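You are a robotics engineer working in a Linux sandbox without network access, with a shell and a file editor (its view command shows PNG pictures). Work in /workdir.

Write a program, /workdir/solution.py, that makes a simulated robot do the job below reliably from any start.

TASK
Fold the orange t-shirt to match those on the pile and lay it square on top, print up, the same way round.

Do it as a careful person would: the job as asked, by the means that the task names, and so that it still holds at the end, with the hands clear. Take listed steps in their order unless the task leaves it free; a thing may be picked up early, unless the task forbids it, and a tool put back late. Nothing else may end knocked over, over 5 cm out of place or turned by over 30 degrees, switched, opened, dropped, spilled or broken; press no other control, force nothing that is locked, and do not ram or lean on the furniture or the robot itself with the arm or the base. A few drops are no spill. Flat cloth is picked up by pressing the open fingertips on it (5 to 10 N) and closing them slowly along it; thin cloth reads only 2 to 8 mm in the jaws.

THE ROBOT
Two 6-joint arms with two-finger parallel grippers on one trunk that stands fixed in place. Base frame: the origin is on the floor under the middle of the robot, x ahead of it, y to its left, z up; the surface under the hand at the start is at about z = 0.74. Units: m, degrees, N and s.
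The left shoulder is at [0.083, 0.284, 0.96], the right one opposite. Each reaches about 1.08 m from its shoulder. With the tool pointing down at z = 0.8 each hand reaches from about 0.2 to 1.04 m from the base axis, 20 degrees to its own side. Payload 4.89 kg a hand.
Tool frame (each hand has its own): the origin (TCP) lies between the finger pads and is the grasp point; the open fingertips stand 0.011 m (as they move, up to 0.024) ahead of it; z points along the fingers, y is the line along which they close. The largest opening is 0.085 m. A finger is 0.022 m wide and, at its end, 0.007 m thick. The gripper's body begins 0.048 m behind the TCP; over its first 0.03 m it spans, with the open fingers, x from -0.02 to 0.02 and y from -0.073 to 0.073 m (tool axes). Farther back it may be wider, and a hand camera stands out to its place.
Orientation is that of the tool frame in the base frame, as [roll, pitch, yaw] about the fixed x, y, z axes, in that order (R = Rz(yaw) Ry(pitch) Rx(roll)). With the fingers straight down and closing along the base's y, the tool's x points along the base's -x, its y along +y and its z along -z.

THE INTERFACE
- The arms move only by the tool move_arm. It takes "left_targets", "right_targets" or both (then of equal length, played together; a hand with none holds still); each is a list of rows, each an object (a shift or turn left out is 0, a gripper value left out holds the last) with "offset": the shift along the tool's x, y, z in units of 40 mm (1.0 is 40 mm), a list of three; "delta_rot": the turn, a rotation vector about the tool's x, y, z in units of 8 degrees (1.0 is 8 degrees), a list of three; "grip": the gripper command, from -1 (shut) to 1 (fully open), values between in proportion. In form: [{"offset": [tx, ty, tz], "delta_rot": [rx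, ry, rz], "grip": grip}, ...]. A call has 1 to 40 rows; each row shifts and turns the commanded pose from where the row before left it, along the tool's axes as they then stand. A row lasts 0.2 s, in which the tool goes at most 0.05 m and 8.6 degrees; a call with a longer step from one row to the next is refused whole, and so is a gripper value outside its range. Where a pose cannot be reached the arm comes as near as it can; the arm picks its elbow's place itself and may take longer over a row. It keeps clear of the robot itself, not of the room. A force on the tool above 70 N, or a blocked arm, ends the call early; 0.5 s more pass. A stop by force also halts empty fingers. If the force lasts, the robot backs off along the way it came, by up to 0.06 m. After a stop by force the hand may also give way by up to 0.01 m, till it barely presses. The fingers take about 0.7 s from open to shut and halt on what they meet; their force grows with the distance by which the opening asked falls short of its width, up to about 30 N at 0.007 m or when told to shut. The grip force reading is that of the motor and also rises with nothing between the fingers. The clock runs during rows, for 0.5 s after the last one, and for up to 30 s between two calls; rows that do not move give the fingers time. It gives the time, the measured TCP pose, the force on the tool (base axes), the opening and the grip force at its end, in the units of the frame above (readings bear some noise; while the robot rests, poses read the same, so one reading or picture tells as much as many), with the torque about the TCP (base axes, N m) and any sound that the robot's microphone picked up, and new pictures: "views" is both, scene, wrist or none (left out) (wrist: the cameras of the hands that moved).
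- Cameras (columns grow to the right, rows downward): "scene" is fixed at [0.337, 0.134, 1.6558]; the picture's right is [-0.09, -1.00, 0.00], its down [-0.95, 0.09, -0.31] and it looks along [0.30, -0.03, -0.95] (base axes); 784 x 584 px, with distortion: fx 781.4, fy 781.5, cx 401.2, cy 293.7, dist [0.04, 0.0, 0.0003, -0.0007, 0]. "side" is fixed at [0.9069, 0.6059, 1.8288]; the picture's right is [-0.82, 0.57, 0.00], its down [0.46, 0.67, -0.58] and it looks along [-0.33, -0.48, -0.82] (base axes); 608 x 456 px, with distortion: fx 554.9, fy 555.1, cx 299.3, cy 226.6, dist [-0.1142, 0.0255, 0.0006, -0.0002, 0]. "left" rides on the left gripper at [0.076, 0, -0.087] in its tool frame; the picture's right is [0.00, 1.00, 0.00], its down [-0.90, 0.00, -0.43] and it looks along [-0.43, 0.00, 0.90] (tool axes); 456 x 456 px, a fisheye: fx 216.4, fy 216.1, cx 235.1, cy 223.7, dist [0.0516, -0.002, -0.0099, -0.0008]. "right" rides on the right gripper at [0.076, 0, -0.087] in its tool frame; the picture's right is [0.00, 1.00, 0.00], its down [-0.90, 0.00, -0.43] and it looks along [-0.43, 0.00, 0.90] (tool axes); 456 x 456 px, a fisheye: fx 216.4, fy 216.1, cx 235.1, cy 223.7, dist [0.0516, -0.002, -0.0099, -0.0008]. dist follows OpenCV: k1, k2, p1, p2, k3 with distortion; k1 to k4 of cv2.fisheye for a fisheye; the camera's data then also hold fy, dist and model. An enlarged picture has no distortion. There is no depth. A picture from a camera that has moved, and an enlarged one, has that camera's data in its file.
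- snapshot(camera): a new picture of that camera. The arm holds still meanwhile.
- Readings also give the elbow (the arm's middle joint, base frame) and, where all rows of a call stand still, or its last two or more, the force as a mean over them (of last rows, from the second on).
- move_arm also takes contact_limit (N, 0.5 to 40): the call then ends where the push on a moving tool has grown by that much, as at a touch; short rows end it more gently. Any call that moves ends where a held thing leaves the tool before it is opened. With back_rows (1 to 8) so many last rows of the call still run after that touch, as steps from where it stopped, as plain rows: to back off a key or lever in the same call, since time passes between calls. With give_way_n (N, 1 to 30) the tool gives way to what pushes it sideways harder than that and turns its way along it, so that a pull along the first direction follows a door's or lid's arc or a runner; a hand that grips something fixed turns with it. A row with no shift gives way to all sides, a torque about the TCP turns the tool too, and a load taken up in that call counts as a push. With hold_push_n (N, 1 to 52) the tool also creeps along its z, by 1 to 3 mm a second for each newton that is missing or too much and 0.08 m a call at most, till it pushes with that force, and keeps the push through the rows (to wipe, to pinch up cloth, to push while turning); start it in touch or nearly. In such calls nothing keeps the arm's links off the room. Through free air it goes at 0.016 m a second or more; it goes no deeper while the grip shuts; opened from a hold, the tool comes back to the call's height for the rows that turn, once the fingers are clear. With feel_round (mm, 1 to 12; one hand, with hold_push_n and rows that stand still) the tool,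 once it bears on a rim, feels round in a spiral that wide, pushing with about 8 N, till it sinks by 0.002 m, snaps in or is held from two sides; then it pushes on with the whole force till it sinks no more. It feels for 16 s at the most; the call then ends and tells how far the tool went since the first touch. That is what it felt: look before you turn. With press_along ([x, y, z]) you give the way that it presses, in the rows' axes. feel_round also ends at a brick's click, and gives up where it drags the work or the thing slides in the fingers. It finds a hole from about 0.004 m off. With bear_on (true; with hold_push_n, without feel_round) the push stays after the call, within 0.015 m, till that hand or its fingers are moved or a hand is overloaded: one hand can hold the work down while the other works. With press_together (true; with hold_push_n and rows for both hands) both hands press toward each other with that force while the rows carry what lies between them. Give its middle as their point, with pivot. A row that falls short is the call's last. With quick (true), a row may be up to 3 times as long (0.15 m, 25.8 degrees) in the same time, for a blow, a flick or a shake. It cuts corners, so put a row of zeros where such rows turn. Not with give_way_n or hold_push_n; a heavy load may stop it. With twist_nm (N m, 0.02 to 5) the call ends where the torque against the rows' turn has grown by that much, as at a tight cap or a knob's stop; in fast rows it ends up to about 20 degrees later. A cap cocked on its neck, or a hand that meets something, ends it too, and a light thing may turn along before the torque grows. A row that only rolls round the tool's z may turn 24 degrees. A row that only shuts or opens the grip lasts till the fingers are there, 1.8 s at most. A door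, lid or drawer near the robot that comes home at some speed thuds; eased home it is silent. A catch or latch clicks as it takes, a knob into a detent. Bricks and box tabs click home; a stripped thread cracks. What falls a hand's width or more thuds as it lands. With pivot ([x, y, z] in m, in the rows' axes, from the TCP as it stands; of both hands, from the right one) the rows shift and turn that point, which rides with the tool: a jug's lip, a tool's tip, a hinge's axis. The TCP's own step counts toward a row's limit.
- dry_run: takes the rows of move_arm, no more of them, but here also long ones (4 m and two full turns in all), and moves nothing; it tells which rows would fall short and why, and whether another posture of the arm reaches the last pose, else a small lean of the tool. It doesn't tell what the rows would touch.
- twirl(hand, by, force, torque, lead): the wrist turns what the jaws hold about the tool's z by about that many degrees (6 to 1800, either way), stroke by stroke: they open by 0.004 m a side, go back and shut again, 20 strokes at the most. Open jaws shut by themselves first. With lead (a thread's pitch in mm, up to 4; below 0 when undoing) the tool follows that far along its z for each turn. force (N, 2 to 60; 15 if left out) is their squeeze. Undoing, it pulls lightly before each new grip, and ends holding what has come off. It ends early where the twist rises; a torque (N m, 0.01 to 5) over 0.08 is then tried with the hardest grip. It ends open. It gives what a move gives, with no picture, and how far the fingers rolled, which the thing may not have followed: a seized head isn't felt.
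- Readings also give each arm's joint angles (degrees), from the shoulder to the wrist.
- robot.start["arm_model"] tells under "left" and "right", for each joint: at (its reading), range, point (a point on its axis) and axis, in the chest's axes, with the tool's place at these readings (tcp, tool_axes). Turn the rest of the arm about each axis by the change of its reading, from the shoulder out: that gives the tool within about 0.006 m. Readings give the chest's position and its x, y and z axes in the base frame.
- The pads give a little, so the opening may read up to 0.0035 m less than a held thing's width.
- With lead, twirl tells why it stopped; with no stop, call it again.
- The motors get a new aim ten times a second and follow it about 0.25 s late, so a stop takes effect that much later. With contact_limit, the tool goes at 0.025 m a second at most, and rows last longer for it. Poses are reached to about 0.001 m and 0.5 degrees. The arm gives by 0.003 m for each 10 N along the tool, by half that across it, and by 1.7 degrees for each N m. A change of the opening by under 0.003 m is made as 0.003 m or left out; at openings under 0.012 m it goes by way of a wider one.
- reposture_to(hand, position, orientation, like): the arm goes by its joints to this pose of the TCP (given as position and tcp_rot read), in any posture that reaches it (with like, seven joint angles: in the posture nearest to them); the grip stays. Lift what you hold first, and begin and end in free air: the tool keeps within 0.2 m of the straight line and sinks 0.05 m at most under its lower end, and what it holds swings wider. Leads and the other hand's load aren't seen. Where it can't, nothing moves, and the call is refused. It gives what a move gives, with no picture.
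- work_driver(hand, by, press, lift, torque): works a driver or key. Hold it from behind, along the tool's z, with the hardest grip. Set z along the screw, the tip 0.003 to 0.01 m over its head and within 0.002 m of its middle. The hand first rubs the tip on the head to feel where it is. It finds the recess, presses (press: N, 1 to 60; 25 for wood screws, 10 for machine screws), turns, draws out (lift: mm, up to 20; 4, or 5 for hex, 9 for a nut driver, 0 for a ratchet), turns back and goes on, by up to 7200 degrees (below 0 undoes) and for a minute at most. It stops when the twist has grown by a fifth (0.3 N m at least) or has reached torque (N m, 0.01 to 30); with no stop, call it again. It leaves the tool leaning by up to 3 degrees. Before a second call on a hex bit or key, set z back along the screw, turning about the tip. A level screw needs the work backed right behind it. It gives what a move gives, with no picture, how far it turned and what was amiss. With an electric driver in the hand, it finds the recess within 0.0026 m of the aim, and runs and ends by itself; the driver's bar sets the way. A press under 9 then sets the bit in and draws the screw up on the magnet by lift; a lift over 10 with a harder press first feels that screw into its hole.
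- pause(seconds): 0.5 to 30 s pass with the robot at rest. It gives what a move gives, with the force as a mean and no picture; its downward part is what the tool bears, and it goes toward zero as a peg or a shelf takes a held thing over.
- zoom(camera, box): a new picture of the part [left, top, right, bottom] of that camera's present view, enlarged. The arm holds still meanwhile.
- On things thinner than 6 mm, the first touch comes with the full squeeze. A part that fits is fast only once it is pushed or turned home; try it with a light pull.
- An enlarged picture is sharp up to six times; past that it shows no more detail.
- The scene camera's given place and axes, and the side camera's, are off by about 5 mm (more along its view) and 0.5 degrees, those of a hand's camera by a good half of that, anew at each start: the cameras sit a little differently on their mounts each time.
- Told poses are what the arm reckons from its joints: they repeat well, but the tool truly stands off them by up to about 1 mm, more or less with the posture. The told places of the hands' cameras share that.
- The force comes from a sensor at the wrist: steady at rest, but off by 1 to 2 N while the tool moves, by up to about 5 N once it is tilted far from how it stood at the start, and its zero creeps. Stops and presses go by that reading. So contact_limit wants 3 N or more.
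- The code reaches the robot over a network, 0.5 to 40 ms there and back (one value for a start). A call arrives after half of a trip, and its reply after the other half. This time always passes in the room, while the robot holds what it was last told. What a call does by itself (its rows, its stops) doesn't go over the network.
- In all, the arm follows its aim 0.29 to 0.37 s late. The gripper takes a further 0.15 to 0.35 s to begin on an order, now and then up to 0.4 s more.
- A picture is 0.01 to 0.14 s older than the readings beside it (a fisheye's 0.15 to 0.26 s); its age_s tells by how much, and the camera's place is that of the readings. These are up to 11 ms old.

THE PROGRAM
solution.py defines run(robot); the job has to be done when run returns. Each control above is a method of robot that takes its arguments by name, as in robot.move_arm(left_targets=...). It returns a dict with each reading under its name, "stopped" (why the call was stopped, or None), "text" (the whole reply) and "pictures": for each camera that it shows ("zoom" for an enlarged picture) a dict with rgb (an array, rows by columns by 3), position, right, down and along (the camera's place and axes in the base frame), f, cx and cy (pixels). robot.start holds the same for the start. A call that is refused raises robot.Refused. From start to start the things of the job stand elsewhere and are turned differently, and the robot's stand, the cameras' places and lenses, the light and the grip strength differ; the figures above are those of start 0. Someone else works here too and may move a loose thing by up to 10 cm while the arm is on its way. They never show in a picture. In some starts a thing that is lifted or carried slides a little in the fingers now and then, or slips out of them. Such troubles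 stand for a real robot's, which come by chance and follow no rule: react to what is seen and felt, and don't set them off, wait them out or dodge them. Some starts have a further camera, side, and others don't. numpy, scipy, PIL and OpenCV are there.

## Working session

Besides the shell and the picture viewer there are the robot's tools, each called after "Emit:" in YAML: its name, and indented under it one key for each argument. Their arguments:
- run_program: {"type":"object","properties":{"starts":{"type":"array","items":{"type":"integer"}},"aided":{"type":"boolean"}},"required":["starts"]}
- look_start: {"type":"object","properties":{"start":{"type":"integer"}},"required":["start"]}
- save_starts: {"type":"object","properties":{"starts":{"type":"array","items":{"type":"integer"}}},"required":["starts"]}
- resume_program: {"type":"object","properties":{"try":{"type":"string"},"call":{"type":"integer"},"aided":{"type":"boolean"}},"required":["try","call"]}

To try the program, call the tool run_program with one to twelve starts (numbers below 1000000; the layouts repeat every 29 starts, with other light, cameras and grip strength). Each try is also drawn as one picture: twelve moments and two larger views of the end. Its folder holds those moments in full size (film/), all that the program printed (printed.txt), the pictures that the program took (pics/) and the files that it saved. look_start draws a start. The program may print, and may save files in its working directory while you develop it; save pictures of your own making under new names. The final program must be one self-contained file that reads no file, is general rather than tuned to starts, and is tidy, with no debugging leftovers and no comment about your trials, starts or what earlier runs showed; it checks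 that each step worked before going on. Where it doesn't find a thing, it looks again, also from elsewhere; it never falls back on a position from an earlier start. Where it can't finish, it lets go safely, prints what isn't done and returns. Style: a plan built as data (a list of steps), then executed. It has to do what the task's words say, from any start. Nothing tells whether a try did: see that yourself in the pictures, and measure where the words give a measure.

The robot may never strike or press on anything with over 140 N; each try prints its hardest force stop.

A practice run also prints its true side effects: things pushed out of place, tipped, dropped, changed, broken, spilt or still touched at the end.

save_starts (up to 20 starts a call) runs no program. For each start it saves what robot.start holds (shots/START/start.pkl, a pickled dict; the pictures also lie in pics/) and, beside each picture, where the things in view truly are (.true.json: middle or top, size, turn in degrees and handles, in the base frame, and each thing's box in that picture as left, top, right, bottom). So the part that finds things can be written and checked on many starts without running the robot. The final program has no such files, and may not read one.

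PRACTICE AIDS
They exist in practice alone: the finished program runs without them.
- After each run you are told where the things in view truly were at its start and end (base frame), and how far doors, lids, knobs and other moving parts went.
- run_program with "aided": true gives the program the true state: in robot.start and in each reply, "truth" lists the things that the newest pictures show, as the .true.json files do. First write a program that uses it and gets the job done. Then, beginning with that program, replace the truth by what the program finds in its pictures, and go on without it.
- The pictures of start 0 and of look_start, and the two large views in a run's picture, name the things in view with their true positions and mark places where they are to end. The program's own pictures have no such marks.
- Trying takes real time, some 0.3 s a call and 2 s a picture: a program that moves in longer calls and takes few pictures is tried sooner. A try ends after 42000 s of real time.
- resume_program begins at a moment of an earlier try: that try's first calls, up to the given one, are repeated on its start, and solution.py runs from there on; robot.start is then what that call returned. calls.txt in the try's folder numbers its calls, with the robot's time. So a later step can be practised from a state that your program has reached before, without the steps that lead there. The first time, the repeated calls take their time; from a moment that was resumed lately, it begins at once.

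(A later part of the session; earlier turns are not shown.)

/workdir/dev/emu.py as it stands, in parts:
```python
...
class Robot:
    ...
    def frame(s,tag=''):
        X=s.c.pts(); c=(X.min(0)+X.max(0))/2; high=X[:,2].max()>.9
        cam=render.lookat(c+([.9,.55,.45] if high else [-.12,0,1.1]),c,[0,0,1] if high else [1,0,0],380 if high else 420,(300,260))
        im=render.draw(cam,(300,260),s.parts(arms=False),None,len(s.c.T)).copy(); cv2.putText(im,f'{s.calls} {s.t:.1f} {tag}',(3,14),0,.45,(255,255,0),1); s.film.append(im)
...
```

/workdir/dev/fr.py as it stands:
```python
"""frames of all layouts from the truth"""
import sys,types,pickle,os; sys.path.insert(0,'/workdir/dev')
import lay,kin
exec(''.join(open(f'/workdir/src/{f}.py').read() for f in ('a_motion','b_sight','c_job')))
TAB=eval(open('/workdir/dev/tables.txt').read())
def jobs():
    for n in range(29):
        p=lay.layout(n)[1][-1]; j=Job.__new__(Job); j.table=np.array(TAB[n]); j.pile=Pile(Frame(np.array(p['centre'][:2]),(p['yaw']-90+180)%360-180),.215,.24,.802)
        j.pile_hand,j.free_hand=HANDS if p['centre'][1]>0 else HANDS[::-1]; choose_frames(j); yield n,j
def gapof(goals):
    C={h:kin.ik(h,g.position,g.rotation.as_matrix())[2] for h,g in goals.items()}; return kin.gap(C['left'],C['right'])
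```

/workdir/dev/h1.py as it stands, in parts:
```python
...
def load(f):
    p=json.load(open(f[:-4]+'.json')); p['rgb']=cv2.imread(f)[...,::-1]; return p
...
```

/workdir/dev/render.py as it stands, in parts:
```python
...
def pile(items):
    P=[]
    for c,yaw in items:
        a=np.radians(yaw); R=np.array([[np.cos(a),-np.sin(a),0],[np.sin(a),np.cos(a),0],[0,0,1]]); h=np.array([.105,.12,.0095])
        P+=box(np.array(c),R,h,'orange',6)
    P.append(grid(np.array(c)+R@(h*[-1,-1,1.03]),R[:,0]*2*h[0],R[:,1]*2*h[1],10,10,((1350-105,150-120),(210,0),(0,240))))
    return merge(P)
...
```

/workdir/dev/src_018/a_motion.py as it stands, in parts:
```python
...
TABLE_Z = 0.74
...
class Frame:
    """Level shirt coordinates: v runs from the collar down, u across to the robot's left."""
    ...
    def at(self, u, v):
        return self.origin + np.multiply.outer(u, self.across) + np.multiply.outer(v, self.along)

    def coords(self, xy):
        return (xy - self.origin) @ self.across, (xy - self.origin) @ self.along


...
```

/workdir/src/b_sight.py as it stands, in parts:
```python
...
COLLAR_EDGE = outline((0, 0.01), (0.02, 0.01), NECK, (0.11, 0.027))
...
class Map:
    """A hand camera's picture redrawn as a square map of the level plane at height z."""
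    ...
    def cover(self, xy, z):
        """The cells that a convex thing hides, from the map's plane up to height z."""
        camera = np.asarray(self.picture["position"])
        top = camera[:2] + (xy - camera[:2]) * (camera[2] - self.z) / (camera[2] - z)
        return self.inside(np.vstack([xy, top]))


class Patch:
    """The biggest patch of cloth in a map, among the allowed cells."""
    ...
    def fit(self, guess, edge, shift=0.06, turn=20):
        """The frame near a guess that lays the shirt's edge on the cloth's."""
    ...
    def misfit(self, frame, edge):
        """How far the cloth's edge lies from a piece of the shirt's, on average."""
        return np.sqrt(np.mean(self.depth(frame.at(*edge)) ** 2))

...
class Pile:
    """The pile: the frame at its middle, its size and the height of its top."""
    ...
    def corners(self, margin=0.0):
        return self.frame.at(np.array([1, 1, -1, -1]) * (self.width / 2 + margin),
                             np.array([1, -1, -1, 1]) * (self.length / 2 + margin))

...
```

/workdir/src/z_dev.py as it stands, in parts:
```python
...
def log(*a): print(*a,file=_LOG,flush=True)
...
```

```bash
cd /workdir; sed -n 360,700p src/c_job.py
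```

```text
    top, bottom = shirt.at(out * (half + 0.01), 0.14), shirt.at(out * half, 0.45)
    normal = direction_of(heading(bottom - top) + 90)
    starts = {hand: job.arms.tip(hand)[:2] for hand in HANDS}
    ends = {hand: start + 2 * ((top - start) @ normal) * normal for hand, start in starts.items()}
    fold_over(job.arms, grips, ends, land)


def fold_first_side(job):
    fold_side(job, job.pile_hand, 0.015)


def fold_second_side(job):
    fold_side(job, job.free_hand, 0.02)


def even_sides(job):
    """Fold in what still stands out at the sides, until the shirt is as wide as the pile."""
    half = job.pile.width / 2
    vs = np.array([0.435, 0.38, 0.32, 0.26, 0.2, 0.15, 0.1, 0.065])
    for last in (False, False, True):
        cloth = job.see_folds()
        shirt = job.shirt
        right, left = np.array([cloth.sides(shirt, v) for v in vs]).T
        excess = {"left": left - half, "right": -right - half}
        side = max(HANDS, key=lambda side: excess[side].max())
        if excess[side].max() < TOLERANCE:
            return
        if not last:
            v = vs[excess[side].argmax()]
            bite = Bite(edge_point(job, side, v, 0.011), (closing_yaw(shirt.across),))
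            end = shirt.at(SIDE[side] * (2 * half - 0.008) - shirt.coords(bite.point)[0], v)
            fold_over(job.arms, pinch_alone(job.arms, side, bite), {side: end}, 0.016)
    raise Setback("the sides aren't folded in evenly")


def fold_hem(job):
    """Lay the hem over onto the shoulders.

    The jaws shut along the shirt if they can, else across it; that takes up more cloth, so they stop shorter.
    """
    cloth = job.see_folds()
    shirt = job.shirt
    collar = np.mean([cloth.ends(shirt, u)[0] for u in (-0.06, -0.05, 0.05, 0.06)])
    chest = np.mean([cloth.sides(shirt, collar + v) for v in (0.06, 0.1, 0.14)])
    right, left = cloth.sides(shirt, collar + 0.44)
    middle = (left + right) / 2
    hem = {hand: cloth.ends(shirt, middle + SIDE[hand] * 0.06)[1] for hand in HANDS}
    half, short = (left - right) / 2 - 0.024, 0.04
    bites = {hand: Bite(shirt.at(middle + SIDE[hand] * half, hem[hand] - 0.015),
                        (closing_yaw(shirt.along, -90 * SIDE[hand]),), 0.04, 0.002, max_lean=21) for hand in HANDS}
    if not all(bite_goal(hand, bite) for hand, bite in bites.items()):
        half, short = max(half, 0.077), 0.076
        bites = {hand: Bite(shirt.at(middle + SIDE[hand] * half, hem[hand] - 0.015),
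                            (closing_yaw(shirt.across),), 0.036, 0.002) for hand in HANDS}
    ends = {hand: shirt.at(chest + SIDE[hand] * half, collar + short) for hand in HANDS}
    fold_over(job.arms, pinch(job.arms, bites), ends, 0.026)


# ---- laying it on the pile

def laying(pile, span, grips):
    """The legs that draw the hanging shirt down onto the pile, collar first; None if they are out of reach."""
    length = pile.length + SETTLING
    end = length - 0.035
    for over in (0.033, 0.015, 0):
        path = ((-over, length + 0.025), (0.035, end - 0.03), (0.11, end - 0.095), (end - 0.05, 0.07), (end, 0.032))
        legs = [held(pile.frame, span, x - length / 2, pile.top + z, grips, pile.top + 0.01) for x, z in path]
        if all(goal for leg in legs for goal in leg.values()):
            tips = [goal.position + goal.rotation.apply([0, 0, fingertip(0)]) for goal in legs[-1].values()]
            if max(tip[2] for tip in tips) < pile.top + 0.045:
                return legs
    return None


def within_reach(pile):
    grips = {hand: pointing_down(closing_yaw(pile.frame.along, -90 * SIDE[hand])) for hand in HANDS}
    return laying(pile, pile.width - 0.04, grips) is not None


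def pushing(job, pile, way, distance):
    """The legs in which two fingertips push the pile at its foot, along an axis; None if that can't be done.

    The wrist stays well inside the table's ends, as there may be walls.
    """
    hand = job.pile_hand
    depth = np.abs(pile.frame.coords(pile.frame.origin + way)) @ (pile.width, pile.length)
    foot = pile.frame.origin - (depth / 2 + 0.007) * way
    yaw = heading(way) if abs(heading(way)) < 125 else heading(-way)
    path = ((-0.035, 0.13, 1), (-0.035, 0.005, 1), (distance, 0.005, int(distance / 0.012) + 4),
            (distance - 0.04, 0.005, 1), (distance - 0.04, 0.13, 1))
    for lean in (30, 20, 10, 0):
        rotation = leaned(pointing_down(yaw), lean, way)
        legs = [{hand: touching(foot + ahead * way, TABLE_Z + height, rotation, 0.06), "rows": rows}
                for ahead, height, rows in path]
        wrist = legs[0][hand].position - rotation.apply([0, 0, 0.3])
        if (job.table[0, 1] + 0.07 < wrist[1] < job.table[1, 1] - 0.07
                and all(in_reach(hand, leg[hand].position, rotation) for leg in legs)):
            return legs
    return None


def axes(pile):
    return [direction_of(pile.frame.angle + turn) for turn in (0, 90, 180, 270)]


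def push_pile(job, way, distance):
    """Push the pile along one of its axes, and see by the print on top where it has gone."""
    pile = job.pile
    legs = pushing(job, pile, way, distance)
    if legs is None:
        raise Setback("the pile can't be pushed from here")
    before, top, _ = job.see_print(pile.frame, pile.top)
    job.arms.move(legs[0])
    job.arms.move(*legs[1:])
    job.pile = pile.moved(distance * way)
    after = job.see_print(job.pile.frame, top)[0]
    middle = after.at(*before.coords(pile.frame.origin))
    job.pile = replace(pile, frame=Frame(middle, pile.frame.angle + after.angle - before.angle))


def push_needed(job, keep_off=()):
    """The shortest push, as its way and length, after which both hands reach across the pile."""
    pile = job.pile
    if within_reach(pile):
        return pile.frame.along, 0
    for distance in np.arange(0.03, 0.32, 0.01):
        for way in axes(pile):
            there = pile.moved(distance * way)
            if (job.on_table(there.frame.origin, 0.08) and all(there.distance(xy) > 0.14 for xy in keep_off)
                    and within_reach(pile.moved((distance - 0.01) * way))
                    and pushing(job, pile, way, distance) and pushing(job, there, -way, distance)):
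                return way, distance
    raise Setback("the pile is out of reach")


def draw_pile_near(job):
    """See where the pile lies now. If one hand can't reach across it, push it nearer for the time being."""
    job.see_pile(job.pile.frame, job.pile.top)
    way, distance = push_needed(job, [job.shirt.at(0, 0.12)])
    if distance > 0:
        if job.home is None:
            job.home = job.pile.frame.origin
        push_pile(job, way, distance)
        if not within_reach(job.pile):
            raise Setback("the pile hasn't come near enough")


def take_bundle(job):
    """See that the folded shirt has the pile's size, and pinch the two corners of its folded end."""
    shirt = job.shirt
    cloth = job.see(shirt.at(0, 0.12), 0.4, TABLE_Z + 0.012)
    right, left = np.median([cloth.sides(shirt, v) for v in np.linspace(0.06, 0.19, 5)], axis=0)
    collar, fold = np.median([cloth.ends(shirt, u) for u in np.linspace(-0.06, 0.06, 7)], axis=0)
    width, length = left - right + SETTLING, fold - collar + SETTLING
    if max(abs(width - job.pile.width), abs(length - job.pile.length)) > TOLERANCE:
        raise Setback("the folded shirt hasn't the pile's size")
    job.shirt = shirt = Frame(shirt.at((left + right) / 2, collar), shirt.angle)
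    job.span = np.clip(width - 0.053, 0.14, job.pile.width - 0.04)
    bites = {}
    for hand in HANDS:
        u = SIDE[hand] * job.span / 2
        point = shirt.at(u, cloth.ends(shirt, u)[1] - 0.015)
        choices = closing_yaw(shirt.along, -90 * SIDE[hand]), heading(point - arm_base(hand)[:2])
        bites[hand] = Bite(point, choices, 0.04, 0.005)
    job.grips = pinch(job.arms, bites)


def stack(job):
    """Lift the folded shirt, carry it to the pile and draw it down on top, print up."""
    arms, shirt, pile, span = job.arms, job.shirt, job.pile, job.span
    turn = Rotation.from_euler("z", pile.frame.angle - shirt.angle - 180, degrees=True)
    legs = laying(pile, span, {hand: turn * grip for hand, grip in job.grips.items()})
    if legs is None:
        raise Setback("the pile is out of reach")
    lift = ((0.15, 0.85), (0.02, 0.99), (0.02, pile.top + pile.length + 0.04))
    arms.move(*[held(shirt, span, v, z, job.grips) for v, z in lift])
    arms.move(legs[0], {"left": Goal()})
    arms.check_grip(HANDS)
    arms.move(*legs[1:3])
    arms.move(*legs[3:])
    let_go(arms, HANDS, dict.fromkeys(HANDS, pile.frame.along))


def pat_down(job):
    """Press the shirt down lightly where its sleeves lie inside."""
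    hand, pile = job.pile_hand, job.pile
    aside = {job.free_hand: parked(job.free_hand)}
    for v in (-0.04, -0.013, 0.013, 0.04):
        spot = Bite(pile.frame.at(0, v), (closing_yaw(pile.frame.across), 0), 0.06, floor=pile.top)
        above = {hand: bite_goal(hand, replace(spot, thickness=0.06))}
        job.arms.move({**above, **aside})
        job.arms.move({hand: bite_goal(hand, replace(spot, thickness=0.008))}, contact_limit=5)
        job.arms.move(above)
        aside = {}


def check_stack(job):
    """See that the shirt lies flat and square on the pile, with its print up and nothing sticking out."""
    pile = job.pile
    gear, top, picture = job.see_print(pile.frame, pile.top + 0.02)
    if top < pile.top + 0.01:
        raise Setback("the shirt doesn't lie on the pile", "find the shirt")
    over_edge, sticking_out = measure_stack(picture, pile)
    if top > pile.top + 0.055 or sticking_out > MAX_BULGE:
        raise Setback("the shirt isn't folded neatly")
    u, v = pile.frame.coords(gear.origin)
    if (max(over_edge, abs(u)) > TOLERANCE - 0.002 or abs(v + pile.length / 2 - GEAR_V) > 0.03
            or abs(gear.angle - pile.frame.angle) > MAX_SKEW):
        raise Setback("the shirt doesn't lie square on the pile")
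    print(f"The shirt reaches at most {100 * max(over_edge, 0):.1f} cm over the pile's edges, its print lies "
          f"{100 * abs(u):.1f} cm off the middle, and nothing sticks out by more than {100 * sticking_out:.1f} cm.")


def return_pile(job):
    """Push the pile back to its place, if it was moved, and take the hands away."""
    def way_home():
        return np.zeros(2) if job.home is None else job.home - job.pile.frame.origin

    if np.linalg.norm(way_home()) < 0.02:
        job.arms.park()
        return None
    way = max(axes(job.pile), key=lambda way: way_home() @ way)
    push_pile(job, way, way_home() @ way)
    if np.linalg.norm(way_home()) >= 0.02:
        raise Setback("the pile isn't back in its place")
    return "check the pile"


class Step(NamedTuple):
    """`act` may give the name of the step to do next; `resume` names the one to go on from when it fails.

    With `again`, the step itself gets a second go after a pinch that caught nothing.
    The job is given up when a step has failed `tries` times.
    """

    name: str
    act: Callable
    resume: str = "find the shirt"
    again: bool = False
    tries: int = 5


PLAN = [
    Step("survey the table", survey, "survey the table"),
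    Step("take it off the pile", take_off_pile),
    Step("find the shirt", find_shirt),
    Step("take a tip", take_tip),
    Step("take the opposite tip", take_opposite_tip),
    Step("lay it out", lay_out),
    Step("see that the hem lies open", see_hem, tries=8),
    Step("pull it straight", pull_straight),
    Step("see that it lies flat", check_flat),
    Step("fold one side in", fold_first_side, again=True),
    Step("fold the other side in", fold_second_side, again=True),
    Step("even the sides", even_sides, again=True),
    Step("fold the hem up", fold_hem, again=True),
    Step("have the pile within reach", draw_pile_near, "have the pile within reach"),
    Step("take the folded shirt", take_bundle, again=True),
    Step("lay it on the pile", stack),
    Step("pat it down", pat_down, "check the pile"),
    Step("check the pile", check_stack, "take it off the pile", tries=3),
    Step("leave the pile in its place", return_pile, "leave the pile in its place"),
]


def put_down(job):
    """Lay down whatever is held, on the free part of the table, and take the hands away."""
    arms = job.arms
    holders = [hand for hand in HANDS if 0.0004 <= arms.opening(hand) < 0.02]
    tips = {hand: arms.tip(hand) for hand in holders}
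    with suppress(Setback):
        if any(tip[2] > TABLE_Z + 0.06 for tip in tips.values()):
            if len(holders) == 1:
                arms.park([OTHER[holders[0]]])
            middle = np.mean(list(tips.values()), axis=0)
            legs = [{hand: arms.raised(hand, max(0, TABLE_Z + 0.5 - tip[2])) for hand, tip in tips.items()}]
            for v, height in ((0.3, 0.5), (0.15, 0.03)):
                legs.append({hand: holding(hand, job.work.at(0, v) + (tip - middle)[:2], TABLE_Z + height,
                                           pointing_down(0)) for hand, tip in tips.items()})
            arms.move(*legs)
    with suppress(Setback):
        if holders:
            let_go(arms, holders)
    with suppress(Setback):
        arms.park()


def run(robot):
    job = Job(robot)
    names = [step.name for step in PLAN]
    failures = Counter()
    index = 0
    while index < len(PLAN):
        step = PLAN[index]
        try:
            following = step.act(job)
            index = names.index(following) if following else index + 1
        except Setback as setback:
            print(f"Couldn't {step.name}: {setback}.")
            put_down(job)
            failures[step.name] += 1
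            if failures[step.name] >= step.tries:
                with suppress(Setback):
                    return_pile(job)
                put_down(job)
                print("Not done: " + ", ".join(names[index:]) + ".")
                return
            if not (step.again and isinstance(setback, Miss) and failures[step.name] % 2):
                index = names.index(setback.resume or step.resume)
    print("The shirt is folded and lies on the pile.")
```

```bash
cd /workdir; cat src/z_dev.py; cat dev/fin.py; cat dev/strip.py; cat dev/build.py; cat dev/go.py; ls runs | tail -30
```

```text
# ---- development only
import time as _t, pickle as _pk
_LOG=open('log.txt','w'); _T0=_t.time(); _N=[0,0]
def log(*a): print(*a,file=_LOG,flush=True)
def _r(x,n=3): return np.round(np.asarray(x,float),n).tolist()
class _Rob:
    def __init__(s,r): s.r=r; s.start=r.start; s.Refused=r.Refused; s.t=0; s.near=False
    def __getattr__(s,k):
        f=getattr(s.r,k)
        def g(**kw):
            if k=='move_arm' and V.get('views') and _STEP[0] not in ('survey','check_stack') and s.near: kw['views']='both' if _STEP[0] in V['views'] else 'scene'
            d=f(**kw); _N[0]+=1
            if k=='move_arm':
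                s.near=any(d[h+'_gripper_width']<.07 for h in HANDS)
                if kw.get('views') and _STEP[0] in V.get('side',()) and 'side' in s.start['pictures']: s.r.snapshot(camera='side'); _N[0]+=1
            if k=='move_arm':
                s.t=d['time']; hs=[h for h in HANDS if h+'_targets' in kw]
                log(f"#{_N[0]} [{_t.time()-_T0:.0f}] t={d['time']:.1f} n={len(kw[hs[0]+'_targets'])}",*[f"{h[0].upper()} {_r(d[h+'_position'])} F{_r(d[h+'_wrist_force'],0)} w{d[h+'_gripper_width']*1e3:.1f}/{d[h+'_grasp_force']:.0f}" for h in hs],(d['stopped'] or '')[:70])
                for x in d['text'].split('\n'):
                    if x and not x.startswith(('left','right','chest','time','stopped','done','truth')): log('     >',x[:200])
            else: log(f'#{_N[0]} {k} {kw}')
            for t in d.get('truth') or []:
                if t['name']=='orange t-shirt' and k=='snapshot': log('     rect',t.get('corners')); log('     tee',t['own_corners'],t['neck'],t['top_z'])
                if t['name'].startswith('folded') and k=='snapshot' and 'pile' in _STEP[0]+'pile'*(_STEP[0] in ('survey','check_stack')): log('     truepile',t.get('middle') or t.get('centre'),t['yaw'])
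            return d
        return g
_MAPS=[]
def _save(plane,name,pts=(),mask=None):
    im=(plane.rgb*(0.45+0.55*plane.seen[...,None])).astype('u1').copy()
    if mask is not None: cv2.drawContours(im,cv2.findContours(mask.astype('u1'),cv2.RETR_LIST,cv2.CHAIN_APPROX_NONE)[0],-1,(255,255,0),1)
    for P,c in pts:
        for p in np.reshape(P,(-1,2)): cv2.circle(im,tuple(int(round(x)) for x in ((p-plane.corner)/plane.cell)[::-1]),1 if len(np.reshape(P,(-1,2)))>4 else 3,c,-1)
    im=np.ascontiguousarray(im[::-1,::-1]); cv2.imwrite(name,im[...,::-1])
_cloth=Job.cloth
def _c(self,*a,**k):
    p=_cloth(self,*a,**k); p.name=f'm{_N[0]:03d}_{_STEP[0]}.png'; p.pts=[]; _MAPS[:]=[p]; _save(p.plane,p.name); log('     area %.4f print %.4f'%(p.area,p.print_area),_r(p.middle)); return p
Job.cloth=_c
_fit=Patch.fit
def _f(self,guess,edge,*a,**k):
    if _Q: return _fit(self,guess,edge,*a,**k)
    fr=_fit(self,guess,edge,*a,**k); m=_mis(self,fr,edge); log('     fit',_r(guess.origin),round(guess.angle),'->',_r(fr.origin),round(fr.angle,1),'misfit %.4f'%m)
    if hasattr(self,'pts'): self.pts+=[(fr.at(*edge),(0,255,0) if not self.pts else (255,255,255))]; _save(self.plane,self.name,self.pts)
    return fr
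Patch.fit=_f
_mis=Patch.misfit
def _m(self,fr,edge):
    m=_mis(self,fr,edge); _Q or log('     misfit %.4f n=%d'%(m,edge.shape[1])); return m
Patch.misfit=_m
_Q=[]; _hc=hem_corners
def hem_corners(c):
    _Q.append(1); r=_hc(c); _Q.clear(); log('     hem',r and [_r(x[0]) for x in r.values()]); return r
_pinch=pinch
def pinch(arms,bites,*a,**k):
    log('     bites',{h:(_r(b.point),round(b.yaws[0])) for h,b in bites.items()})
    if _MAPS: p=_MAPS[0]; p.pts+=[(b.point,(0,255,255)) for b in bites.values()]; _save(p.plane,p.name,p.pts)
    return _pinch(arms,bites,*a,**k)
_ms=measure_stack
def measure_stack(picture,pile):
    r=_ms(picture,pile); u,v=pile.frame.coords(Patch(Map(picture,pile.frame.origin,.3,pile.top+.017)).points)
    log('     stack',_r(r),'out',_r([u.max()-pile.width/2,-u.min()-pile.width/2,-v.min()-pile.length/2,v.max()-pile.length/2]))
    _save(Map(picture,pile.frame.origin,.225,pile.top+.017,.001),f'm{_N[0]:03d}_stack.png',[(pile.corners(),(0,255,0))])
    if V.get('reject'): V['reject']-=1; return 1,1
    return r
_pp=push_pile
def push_pile(job,way,d):
    p=job.pile; _pp(job,way,d); log('     pushed',_r(d*way),_r(job.pile.frame.origin-p.frame.origin),job.pile.frame.angle-p.frame.angle)
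_tb=take_bundle
def take_bundle(job):
    sh=job.shirt
    try: return _tb(job)
    finally: c=job.seen; log('     bundle',_r([*np.median([c.sides(sh,v) for v in np.linspace(.06,.19,5)],axis=0)[::-1],*np.median([c.ends(sh,u) for u in np.linspace(-.06,.06,7)],axis=0)]))
_STEP=['']; V={}
def _wrap(f):
    def g(job):
        _STEP[0]=f.__name__; log('==',f.__name__); _N[1]+=1
        if job.robot.t>V.get('tmax',400) or f.__name__==V.get('stop'): raise SystemExit
        try: r=f(job)
        except Setback as e:
            log('SETBACK',f.__name__,e,e.resume)
            if not any(x in str(e) for x in V.get('lenient',())): raise
            r=None
        if f.__name__=='draw_pile_near': log('     now',_r(job.pile.frame.origin),round(job.pile.frame.angle,1),_r([job.pile.width,job.pile.length,job.pile.top]))
        if f.__name__=='check_flat' and job.shirt: log('     shirt',_r(job.shirt.origin,4),round(job.shirt.angle,2))
        if f.__name__=='survey': log('     work',_r(job.work.origin),job.work.angle,'fold',_r(job.folding.origin),job.folding.angle,'table',_r(job.table),'pile',_r(job.pile.frame.origin),round(job.pile.frame.angle),_r([job.pile.width,job.pile.length,job.pile.top]))
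        return r
    return g
_run=run
def run(robot):
    V.update(KEYS.get(str(round(float(robot.start['pictures']['scene']['position'][0]),4)),KEYS.get('*',{}))); log('variant',V)
    globals().update({k:v for k,v in V.items() if k.isupper()})
    PLAN[:]=[s._replace(tries=min(s.tries,V.get('setbacks',9)+1),act=_wrap(globals()[V.get(s.act.__name__,s.act.__name__)])) for s in PLAN]
    try: _run(_Rob(robot))
    except SystemExit: log('cut')
    except Exception:
        import traceback; log(traceback.format_exc()); print('CRASH')
"""fin.py ROUND cols size starts..: last wrist picture in the true pile frame (collar up), 1 cm ticks"""
import sys,glob,json,re,cv2,numpy as np,pickle
sys.path.insert(0,'/workdir/dev'); from h1 import *
def truepile(n):
    T=json.load(open(glob.glob(f'/workdir/shots/{int(n)%29}/pics/*scene.true.json')[0]))
    T=[t for f in glob.glob(f'/workdir/shots/{int(n)%29}/pics/*.true.json') for t in (lambda x:x if isinstance(x,list) else x['things'])(json.load(open(f))) if t['name'].startswith('folded')]
    return max(T,key=lambda t:(t.get('middle') or t.get('centre'))[2])
if __name__=='__main__':
  R,cols,S=sys.argv[1],int(sys.argv[2]),int(sys.argv[3]); ims=[]
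  for n in sys.argv[4:] or sorted([d.split('start')[1] for d in glob.glob(f'/workdir/runs/{R}_start*')],key=int):
    d=f'/workdir/runs/{R}_start{n}'; t=truepile(n); c=np.array((t.get('middle') or t.get('centre'))[:2]); fr=Frame(c,t['yaw']-90)
    p=load(sorted(glob.glob(d+'/pics/*_left.png')+glob.glob(d+'/pics/*_right.png'))[-1]); H=.17
    g=(np.arange(S)+.5)/S*2*H-H; V,U=np.meshgrid(g,g,indexing='ij'); right=direction_of(fr.angle+90)
    xy=c+U[...,None]*right+V[...,None]*fr.along; col,row,_=project(p,np.dstack([xy,np.full((S,S),.812)]))
    im=cv2.remap(np.ascontiguousarray(p['rgb'][...,::-1]),col.astype('f4'),row.astype('f4'),cv2.INTER_CUBIC); px=lambda u,v:(int((u+H)/2/H*S),int((v+H)/2/H*S))
    cv2.rectangle(im,px(-.1075,-.122),px(.1075,.122),(0,255,0),1); cv2.rectangle(im,px(-.1325,-.147),px(.1325,.147),(255,255,0),1)
    m=re.findall(r'tee (\[\[.*\]\]) (\[.*?\]) (\S+)',open(d+'/log.txt').read())
    if m:
        for k,q in enumerate(eval(m[-1][0])+[eval(m[-1][1])]): w=np.array(q[:2])-c; cv2.circle(im,px(w@right,w@fr.along),3,[(255,0,0),(255,0,0),(0,0,0),(0,0,0),(255,0,255)][k],-1)
    cv2.putText(im,f'{n} '+(m[-1][2] if m else ''),(2,14),0,.5,(0,255,255),1); ims.append(im)
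  ims+=[ims[0]*0]*(-len(ims)%cols); cv2.imwrite('/workdir/view/a.jpg',np.vstack([np.hstack(ims[i:i+cols]) for i in range(0,len(ims),cols)]),[1,88])
import glob,re,sys,numpy as np
sys.path.insert(0,'/workdir/dev')
from fin import *
T=[]
for R in sys.argv[1:]:
  rows=[]
  for d in sorted(glob.glob(f'/workdir/runs/{R}_start*')):
    L=open(d+'/log.txt').read(); m=re.search(r'shirt (\[.*?\]) (\S+)\n== (open_sleeves\n[^=]*== )?fold_first',L)
    if not m: continue
    fr=Frame(np.array(eval(m[1])),float(m[2])); a=re.search(r'\]\] pile (\[.*?\]) (\S+)',L); pile=Pile(Frame(np.array(eval(a[1])),float(a[2])),.215,.24,.8); s=1 if pile.frame.origin[1]>0 else -1
    row=[]
    for st in ('fold_first_side','fold_second_side','even_sides'):
        F=sorted(glob.glob(d+f'/m*_{st}.png'))
        if not F: break
        n=int(F[0].split('/m')[-1][:3]); k=[int(x) for x in re.findall(r"#(\d+) snapshot",L)].index(n); P=[sorted(glob.glob(d+'/pics/*_left.png')+glob.glob(d+'/pics/*_right.png'))[2:][k]]
        pl=Map(load(P[0]),fr.at(0,.23),.45,TABLE_Z+.007); c=Patch(pl,~pl.cover(pile.corners(.012),pile.top))
        nf=c.fit(fr,COLLAR_EDGE,.04,12); nu=s*fr.coords(nf.origin)[0]
        E=lambda vs:np.sort(s*np.mean([c.sides(fr,v) for v in vs],axis=0))[::-1]
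        ch,he=E((.07,.11,.15,.19)),E((.38,.43))
        if st=='fold_first_side': row+=[nu]
        if st=='fold_second_side': row+=[nu,ch[0]-nu,he[0],he[1]]
        if st=='even_sides': row+=[nu,ch[0]-nu,nu-ch[1],ch[0]-ch[1],he[0],he[1],he[0]-he[1],c.misfit(nf,COLLAR_EDGE)]
    if len(row)==13: rows.append(row); print('%-12s'%d.split('/')[-1],'%4d'%fr.angle,' '.join('%4.0f'%(1e3*x)+' |'*(i in (0,4)) for i,x in enumerate(row)))
  for f in (np.mean,np.std): print(' '*17,' '.join('%4.0f'%(1e3*x)+' |'*(i in (0,4)) for i,x in enumerate(f(rows,axis=0))))
"""build.py OUT 'dict of start->variant' [extra files]"""
import sys,pickle,os
def source(variants,extra=()):
    K={}
    for n,v in variants.items():
        if n=='*': K[n]=v; continue
        st=pickle.load(open(f'/workdir/shots/{n}/start.pkl','rb')); k=str(round(float(st['pictures']['scene']['position'][0]),4)); assert k not in K; K[k]={**variants.get('*',{}),**v}
    return ''.join(open(f'/workdir/src/{f}.py').read() for f in ('a_motion','b_sight','c_job',*extra,'z_dev'))+f'KEYS={K!r}\n'
if __name__=='__main__': open('/workdir/solution.py','w').write(source(eval(sys.argv[1]),sys.argv[2:]))
"""go.py 'variant' start[:paramset] ... : whole program in the emulator"""
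import sys,os; sys.path.insert(0,'/workdir/dev'); os.environ['OMP_NUM_THREADS']='1'
import numpy as np, cv2, emu, build, shutil, io, contextlib
P=[dict(B=1e-5,mu=0.3,mut=0.35),dict(B=6e-6,mu=0.45,mut=0.5,drag=2.5),dict(B=2e-5,mu=0.5,mut=0.6),dict(B=3.5e-6,mu=0.45,mut=0.5,drag=2.5,damp=1.0)]
def job(a):
    n,k,*x=a.split(':'); n,k=int(n),int(k); d=f'/tmp/e/{n}_{k}'+''.join(x).replace('=','').replace(',','_'); shutil.rmtree(d,True); os.makedirs(d); os.chdir(d)
    V={**eval(sys.argv[1]),**eval(f'dict({"".join(x)})')}; r=emu.Robot(n,aided=True,params=P[k],heap=20); g={}; o=io.StringIO()
    with contextlib.redirect_stdout(o):
        exec(build.source({'*':V},V.get('extra',())),g); g['run'](r)
    X=r.c.pts()[:,:2]-r.pl[-1]['centre'][:2]; L=X@emu.Rz(r.pl[-1]['yaw'])[:2,:2]; r.frame('end'); r.sheet(d+'/film.jpg',6)
    return f'{a} awake {r.awake:.0f} t {r.t:.0f} box {np.r_[L.min(0),L.max(0)].round(3)}\n'+o.getvalue()
if __name__=='__main__':
    import multiprocessing as mp
    with mp.Pool(2) as p:
        for x in p.imap(job,sys.argv[2:]): print(x,flush=True)
016_start4
016_start5
016_start6
016_start7
016_start8
016_start9
017_start29
017_start31
017_start36
017_start43
017_start47
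017_start49
017_start50
017_start51
017_start52
017_start53
017_start54
017_start57
018_start2
018_start59
018_start6
018_start61
018_start63
018_start66
018_start68
018_start69
018_start71
018_start73
018_start77
018_start79
```

```bash
cd /workdir; mkdir -p dev/src_019; cp src/*.py dev/src_019/; cat dev/h1.py | head -20; cat > dev/collar.py <<'E'
import glob,re,sys,numpy as np
sys.path.insert(0,'/workdir/dev')
from fin import *
for R in sys.argv[1:]:
  for d in sorted(glob.glob(f'/workdir/runs/{R}_start*')):
    L=open(d+'/log.txt').read(); m=re.search(r'shirt (\[.*?\]) (\S+)\n== (open_sleeves\n[^=]*== )?fold_first',L)
    if not m: continue
    fr=Frame(np.array(eval(m[1])),float(m[2])); a=re.search(r'\]\] pile (\[.*?\]) (\S+)',L); pile=Pile(Frame(np.array(eval(a[1])),float(a[2])),.215,.24,.8); s=1 if pile.frame.origin[1]>0 else -1
    row=[]
    for st in ('fold_first_side','fold_second_side','even_sides','fold_hem'):
        F=sorted(glob.glob(d+f'/m*_{st}.png'))
        if not F: break
        n=int(F[0].split('/m')[-1][:3]); k=[int(x) for x in re.findall(r"#(\d+) snapshot \{'camera': '(?:left|right)",L)].index(n); P=[sorted(glob.glob(d+'/pics/*_left.png')+glob.glob(d+'/pics/*_right.png'))[2:][k]]
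        pl=Map(load(P[0]),fr.at(0,.23),.45,TABLE_Z+.007); c=Patch(pl,~pl.cover(pile.corners(.012),pile.top))
        nf=c.fit(fr,COLLAR_EDGE); u,v=fr.coords(nf.origin)
        row.append('%4.0f %4.0f %4.0f m%4.1f'%(1e3*s*u,1e3*v,nf.angle-fr.angle,1e3*c.misfit(nf,COLLAR_EDGE)))
    print('%-12s'%d.split('/')[-1],' | '.join(row))
E
python3 dev/collar.py 016 017 018
```

```text
import sys,glob,json,re,cv2,numpy as np
g={}; exec(''.join(open(f'/workdir/src/{f}.py').read() for f in ('a_motion','b_sight','c_job')),g); globals().update(g)
def load(f):
    p=json.load(open(f[:-4]+'.json')); p['rgb']=cv2.imread(f)[...,::-1]; return p
def cases(R,steps):
    for d in sorted(glob.glob(f'/workdir/runs/{R}_start*')):
        L=open(d+'/log.txt').read(); m=re.search(r'work (\[.*?\]) (-?\d+) .*table .* pile (\[.*?\]) (-?\d+) (\[.*?\])',L)
        work=Frame(np.array(eval(m[1])),int(m[2])); pile=Pile(Frame(np.array(eval(m[3])),int(m[4])),*eval(m[5]))
        for f in sorted(glob.glob(d+'/m*.png')):
            n=int(f.split('/m')[-1][:3])
            if not any(s in f for s in steps): continue
            P=[x for k in (n+1,n) for x in glob.glob(d+f'/pics/{k:03d}_*.png') if 'left' in x or 'right' in x]
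            if not P: continue
            pl=Map(load(P[0]),work.at(0,.23),.45,TABLE_Z+.004)
            try: yield f.split('runs/')[1],work,Patch(pl,~pl.cover(pile.corners(.012),pile.top))
            except Setback: pass
if __name__=='__main__':
  for R in ('010','011'):
    for name,work,cloth in cases(R,('spread','pull_straight','lay_out')):
        out=[]
016_start11    -1    0   -2 m 4.6 |    7    0   -1 m 5.4 |   24    8   -7 m12.0 |   24    7   -7 m12.1
016_start13    -1   -1   -2 m 1.1 |    9   -4   -1 m 0.9 |    2   -1   -1 m 1.1 |    2   -2   -1 m 1.2
016_start16     0    1    4 m 1.8 |   10   -2    2 m 1.4
016_start19    -1    2    1 m 1.0 |   -8    4   -0 m 1.2 |   -9    5    0 m 1.0 |   -9    5    0 m 1.0
016_start26     0    2    2 m 0.9 |   11    2    2 m 0.9 |   -5    0    1 m 1.0 |   -4    1    1 m 0.8
016_start4      1    1    1 m 0.9 |   10    4    1 m 0.9 |   -9    4   -1 m 0.9 |   -9    5   -1 m 0.7
016_start5      4   -2    7 m 3.3 |   19    3    8 m 3.7 |    7    2    8 m 4.9 |    4    2    7 m 4.5
016_start6     -3   -1    2 m 1.0 |    1   -1    1 m 0.9 |   -9   -2    0 m 1.0 |  -10   -2   -0 m 0.8
016_start7     -0    0    3 m 1.7
016_start8      1    2   -0 m 1.1
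016_start9      2    2   -1 m 1.8 |   15   -2   -1 m 1.7 |   -3   -3   -2 m 1.7 |   -4   -3   -2 m 1.6
017_start29    -0    1    2 m 1.3 |   15    3    3 m 0.9 |   -1    4    3 m 0.9 |   -1    4    3 m 0.9
017_start31     4    2    3 m 1.0 |    4    8    1 m 1.0 |   -6    9    1 m 1.1 |   -6    9    1 m 1.1
017_start36     4    1    3 m 1.2 |   10    4    2 m 1.1 |    8   10    4 m 1.0 |    8   10    4 m 1.2
017_start43    -0    2    2 m 1.3 |    6    7    3 m 1.1 |   -2    9    3 m 1.1 |   -2    8    3 m 1.1
017_start47     1    2    2 m 1.3 |   11    4    2 m 1.0 |   -3    4    1 m 1.2 |   -3    5    1 m 1.1
017_start49     1    1    0 m 0.8 |    9    4    0 m 0.9 |   -6    4   -1 m 0.8 |   -8    5   -1 m 0.8
017_start50    -1    3    1 m 0.9 |   -2    5   -1 m 0.9 |   -8    9   -1 m 0.8 |   -8    9   -0 m 0.9
017_start51     1    1    0 m 0.8 |    1    6   -1 m 0.9 |   -5    8   -1 m 0.8 |   -5    9   -1 m 0.7
017_start52    -0    2    1 m 1.0 |   -0    6   -1 m 1.0 |   -6    8   -1 m 1.6 |   -6    7   -1 m 1.6
017_start53    -3    2    2 m 1.2 |   10    4    2 m 1.0 |   -2    5    2 m 0.8 |   -3    6    1 m 0.9
017_start54    -1    1    1 m 0.9 |   11    6    1 m 1.1 |   -2    8    1 m 1.0 |   -3    7    1 m 0.9
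017_start57     1    2    3 m 1.2 |   10    4    3 m 1.0 |   -7    2    1 m 1.0 |   -8    3    1 m 1.1
018_start2      0    1    1 m 1.0 |    1    4   -1 m 1.1 |  -12    3   -1 m 1.8 |  -10    3   -0 m 1.9
018_start59    -0    2   -0 m 0.8 |   -1    7   -1 m 1.2 |   -2   10   -4 m 4.1 |   -1    9   -4 m 4.1
018_start6     -1    2    0 m 0.8 |    1    6   -1 m 0.8 |   -4    9   -1 m 0.8 |   -3    8   -0 m 0.9
018_start61     3    2    3 m 1.1 |    5    4    2 m 1.9 |   -7    4    1 m 2.3 |   -7    4    1 m 2.3
018_start63    -2    2    1 m 1.2 |    8    4    1 m 1.0 |   -3    4    1 m 1.2 |   -2    5    1 m 0.9
018_start66    -0    2    2 m 1.2 |   11    4    2 m 1.2 |    5    4    3 m 1.8 |    6    5    3 m 1.8
018_start68     0    1    1 m 0.9 |    1    5   -1 m 0.9 |  -12    8   -2 m 1.2 |  -12    9   -2 m 1.1
018_start69     1    2    1 m 0.9 |   11    4    1 m 1.2 |   -1    4   -0 m 2.3 |   -2    4   -0 m 2.2
018_start71    -0    2    1 m 0.9 |    2    7    0 m 0.8 |    1    8    0 m 1.0 |    1    8   -0 m 1.1
018_start73    -1    1    2 m 1.0 |    8    6    2 m 0.9 |   57    9    9 m 2.5 |   65    9   13 m14.0
018_start77    -1    3   -0 m 0.9 |   -1    7   -1 m 1.4 |   -8   10   -1 m 1.8 |   -9    9   -2 m 1.6
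018_start79     0    2    2 m 0.8 |    7    5    1 m 1.1 |    2    8    2 m 1.0 |    1    7    2 m 1.2
```

```bash
cd /workdir; rm -rf /tmp/e/*; timeout 560 python3 dev/go.py "dict(setbacks=1,lenient=('evenly','size'),extra=('emuflat',),survey='place',first='see that it lies flat',tmax=130)" 7:1 6:1; grep -c Traceback /tmp/e/*/log.txt; grep -E "^==|SETBACK|stack" /tmp/e/*/log.txt | cut -c1-150 | head -70
```

```text
7:1 awake 38 t 151 box [-0.135 -0.176  0.143  0.048]
  !! call 33 t=50.4 arms 0.009 apart, parts 6,6
  !! call 34 t=51.7 arms 0.007 apart, parts 6,6
  !! call 35 t=52.6 arms 0.007 apart, parts 6,6
  !! call 36 t=56.1 arms 0.004 apart, parts 6,6
  !! call 37 t=57.3 arms 0.004 apart, parts 6,6
  !! call 38 t=58.2 arms 0.004 apart, parts 6,6
  !! call 43 t=66.4 right part 7 touches pile
  !! call 44 t=67.6 right part 7 touches pile
Couldn't check the pile: the shirt isn't folded neatly.
  !! call 74 t=119.9 right part 7 touches pile
Couldn't take it off the pile: the pile isn't where it was.
  !! call 75 t=120.3 right part 7 touches pile
Couldn't find the shirt: it isn't to be seen on the table.
  !! call 81 t=134.4 right part 7 touches pile
Couldn't take it off the pile: the pile isn't where it was.
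  !! call 82 t=134.8 right part 7 touches pile
  !! call 86 t=142.9 right part 7 touches pile
  !! call 87 t=144.1 right part 6 touches pile
Not done: take it off the pile, find the shirt, take a tip, take the opposite tip, lay it out, see that the hem lies open, pull it straight, see that it lies flat, fold one side in, fold the other side in, even the sides, fold the hem up, have the pile within reach, take the folded shirt, lay it on the pile, pat it down, check the pile, leave the pile in its place.

6:1 awake 27 t 114 box [-0.15  -0.191  0.135  0.018]
Couldn't check the pile: the shirt doesn't lie on the pile.
Couldn't find the shirt: it isn't to be seen on the table.
Couldn't take it off the pile: the pile isn't where it was.
Couldn't find the shirt: it isn't to be seen on the table.
Not done: find the shirt, take a tip, take the opposite tip, lay it out, see that the hem lies open, pull it straight, see that it lies flat, fold one side in, fold the other side in, even the sides, fold the hem up, have the pile within reach, take the folded shirt, lay it on the pile, pat it down, check the pile, leave the pile in its place.

/tmp/e/6_1/log.txt:0
/tmp/e/7_1/log.txt:0
/tmp/e/6_1/log.txt:== place
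/tmp/e/6_1/log.txt:== check_flat
/tmp/e/6_1/log.txt:== fold_first_side
/tmp/e/6_1/log.txt:== fold_second_side
/tmp/e/6_1/log.txt:== even_sides
/tmp/e/6_1/log.txt:== fold_hem
/tmp/e/6_1/log.txt:== draw_pile_near
/tmp/e/6_1/log.txt:== take_bundle
/tmp/e/6_1/log.txt:== stack
/tmp/e/6_1/log.txt:== pat_down
/tmp/e/6_1/log.txt:== check_stack
/tmp/e/6_1/log.txt:SETBACK check_stack the shirt doesn't lie on the pile find the shirt
/tmp/e/6_1/log.txt:== find_shirt
/tmp/e/6_1/log.txt:SETBACK find_shirt it isn't to be seen on the table take it off the pile
/tmp/e/6_1/log.txt:== take_off_pile
/tmp/e/6_1/log.txt:SETBACK take_off_pile the pile isn't where it was None
/tmp/e/6_1/log.txt:== find_shirt
/tmp/e/6_1/log.txt:SETBACK find_shirt it isn't to be seen on the table take it off the pile
/tmp/e/7_1/log.txt:== place
/tmp/e/7_1/log.txt:== check_flat
/tmp/e/7_1/log.txt:== fold_first_side
/tmp/e/7_1/log.txt:== fold_second_side
/tmp/e/7_1/log.txt:== even_sides
/tmp/e/7_1/log.txt:== fold_hem
/tmp/e/7_1/log.txt:== draw_pile_near
/tmp/e/7_1/log.txt:== take_bundle
/tmp/e/7_1/log.txt:== stack
/tmp/e/7_1/log.txt:== pat_down
/tmp/e/7_1/log.txt:== check_stack
/tmp/e/7_1/log.txt:     stack [0.049, 0.032] out [0.021, 0.033, -0.01, 0.049]
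/tmp/e/7_1/log.txt:SETBACK check_stack the shirt isn't folded neatly None
/tmp/e/7_1/log.txt:== take_off_pile
/tmp/e/7_1/log.txt:SETBACK take_off_pile the pile isn't where it was None
/tmp/e/7_1/log.txt:== find_shirt
/tmp/e/7_1/log.txt:SETBACK find_shirt it isn't to be seen on the table take it off the pile
/tmp/e/7_1/log.txt:== take_off_pile
/tmp/e/7_1/log.txt:SETBACK take_off_pile the pile isn't where it was None
```

```bash
cd /workdir/dev; timeout 560 python3 dry.py "[dict()]" 2>&1 | tail -40 | cut -c1-200; sed -n '/#4[0-5] /p' /tmp/e/7_1/log.txt | cut -c1-160
```

```text
 0  117(58)    59(15)  |    4(66) 
 1   72(45)    89(51)  |   54(55) 
 2   86(64)    96(45)  |    4(66) 
 3  106(54)    69(15)  |    4(66) 
 4  125(41)   108(15)  |   54(55) 
 5  135(41)    43(15)  |   54(55) 
 6   26(45)    50(50)  |   54(55) 
 7   30(54)    28(45)  |    4(66) 
 8   96(54)    54(15)  |    4(66) 
 9  113(41)   106(15)  |   54(55) 
10   95(64)    99(45)  |    4(66) 
11  105(54)    38(15)  |    4(66) 
12  121(41)   125(15)  |   54(55) 
13   58(45)    98(51)  |   54(55) 
14   86(64)    96(45)  |    4(66) 
15   64(54)    76(14)  |    4(66) 
16  130(58)    45(05)  |   54(55) 
17  142(41)   118(05)  |   54(55) 
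18  107(51)    81(15)  |    4(66) 
19   10(45)    90(50)  |   54(55) 
20  137(41)   115(15)  |   54(55) 
21   76(45)    86(52)  |   54(55) 
22   58(45)    98(51)  |   54(55) 
23   64(45)    90(51)  |   54(55) 
24  109(41)   115(15)  |   54(55) 
25   87(54)    94(14)  |    4(66) 
26  164(58)    60(15)  |   53(45) 
27  130(41)   126(15)  |   54(55) 
28  122(51)    49(15)  |   54(55) 
#40 [43] t=47.8 n=2 L [0.804, 0.064, 1.178] F[-0.0, -0.0, 0.0] w85.0/0 R [0.45, -0.52, 1.15] F[0.0, 0.0, 0.0] w85.0/0 
#41 snapshot {'camera': 'left'}
#42 [43] t=49.9 n=8 L [0.97, 0.113, 0.866] F[-0.0, -0.0, 0.0] w36.0/0 R [0.946, -0.041, 0.852] F[0.0, 0.0, 0.0] w36.0/0 
#43 [43] t=51.7 n=5 L [1.019, 0.113, 0.768] F[-0.0, -0.0, 0.0] w17.0/0 R [1.015, -0.041, 0.767] F[0.0, 0.0, 0.0] w17.0/0 
#44 [44] t=52.6 n=2 L [1.019, 0.113, 0.769] F[-0.0, -1.0, 0.0] w4.0/20 R [1.015, -0.041, 0.768] F[-0.0, 0.0, 0.0] w4.4/20 
#45 [52] t=56.1 n=15 L [0.661, 0.106, 0.79] F[-0.0, -1.0, 0.0] w4.0/20 R [0.662, -0.048, 0.79] F[0.0, 1.0, 0.0] w4.4/20 
```

```bash
cd /workdir; cat src/a_motion.py src/b_sight.py src/c_job.py > solution.py; python3 -m pyflakes solution.py 2>&1 | head; python3 -c "
import ast,sys
s=open('solution.py').read(); ast.parse(s); print(len(s.splitlines()), max(map(len,s.splitlines())))"; ls runs/018_start73 | head -20; cat runs/018_start59/printed.txt | head
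```

```text
python3.13: No module named pyflakes
1316 119
calls.txt
film
film.png
log.txt
m007_survey.png
m009_take_tip.png
m017_take_opposite_tip.png
m027_see_hem.png
m037_check_flat.png
m039_fold_first_side.png
m052_fold_second_side.png
m065_even_sides.png
m073_even_sides.png
m075_fold_hem.png
m083_find_shirt.png
m085_take_tip.png
m094_take_opposite_tip.png
m104_see_hem.png
m115_see_hem.png
m118_take_tip.png
The shirt is folded and lies on the pile.
```

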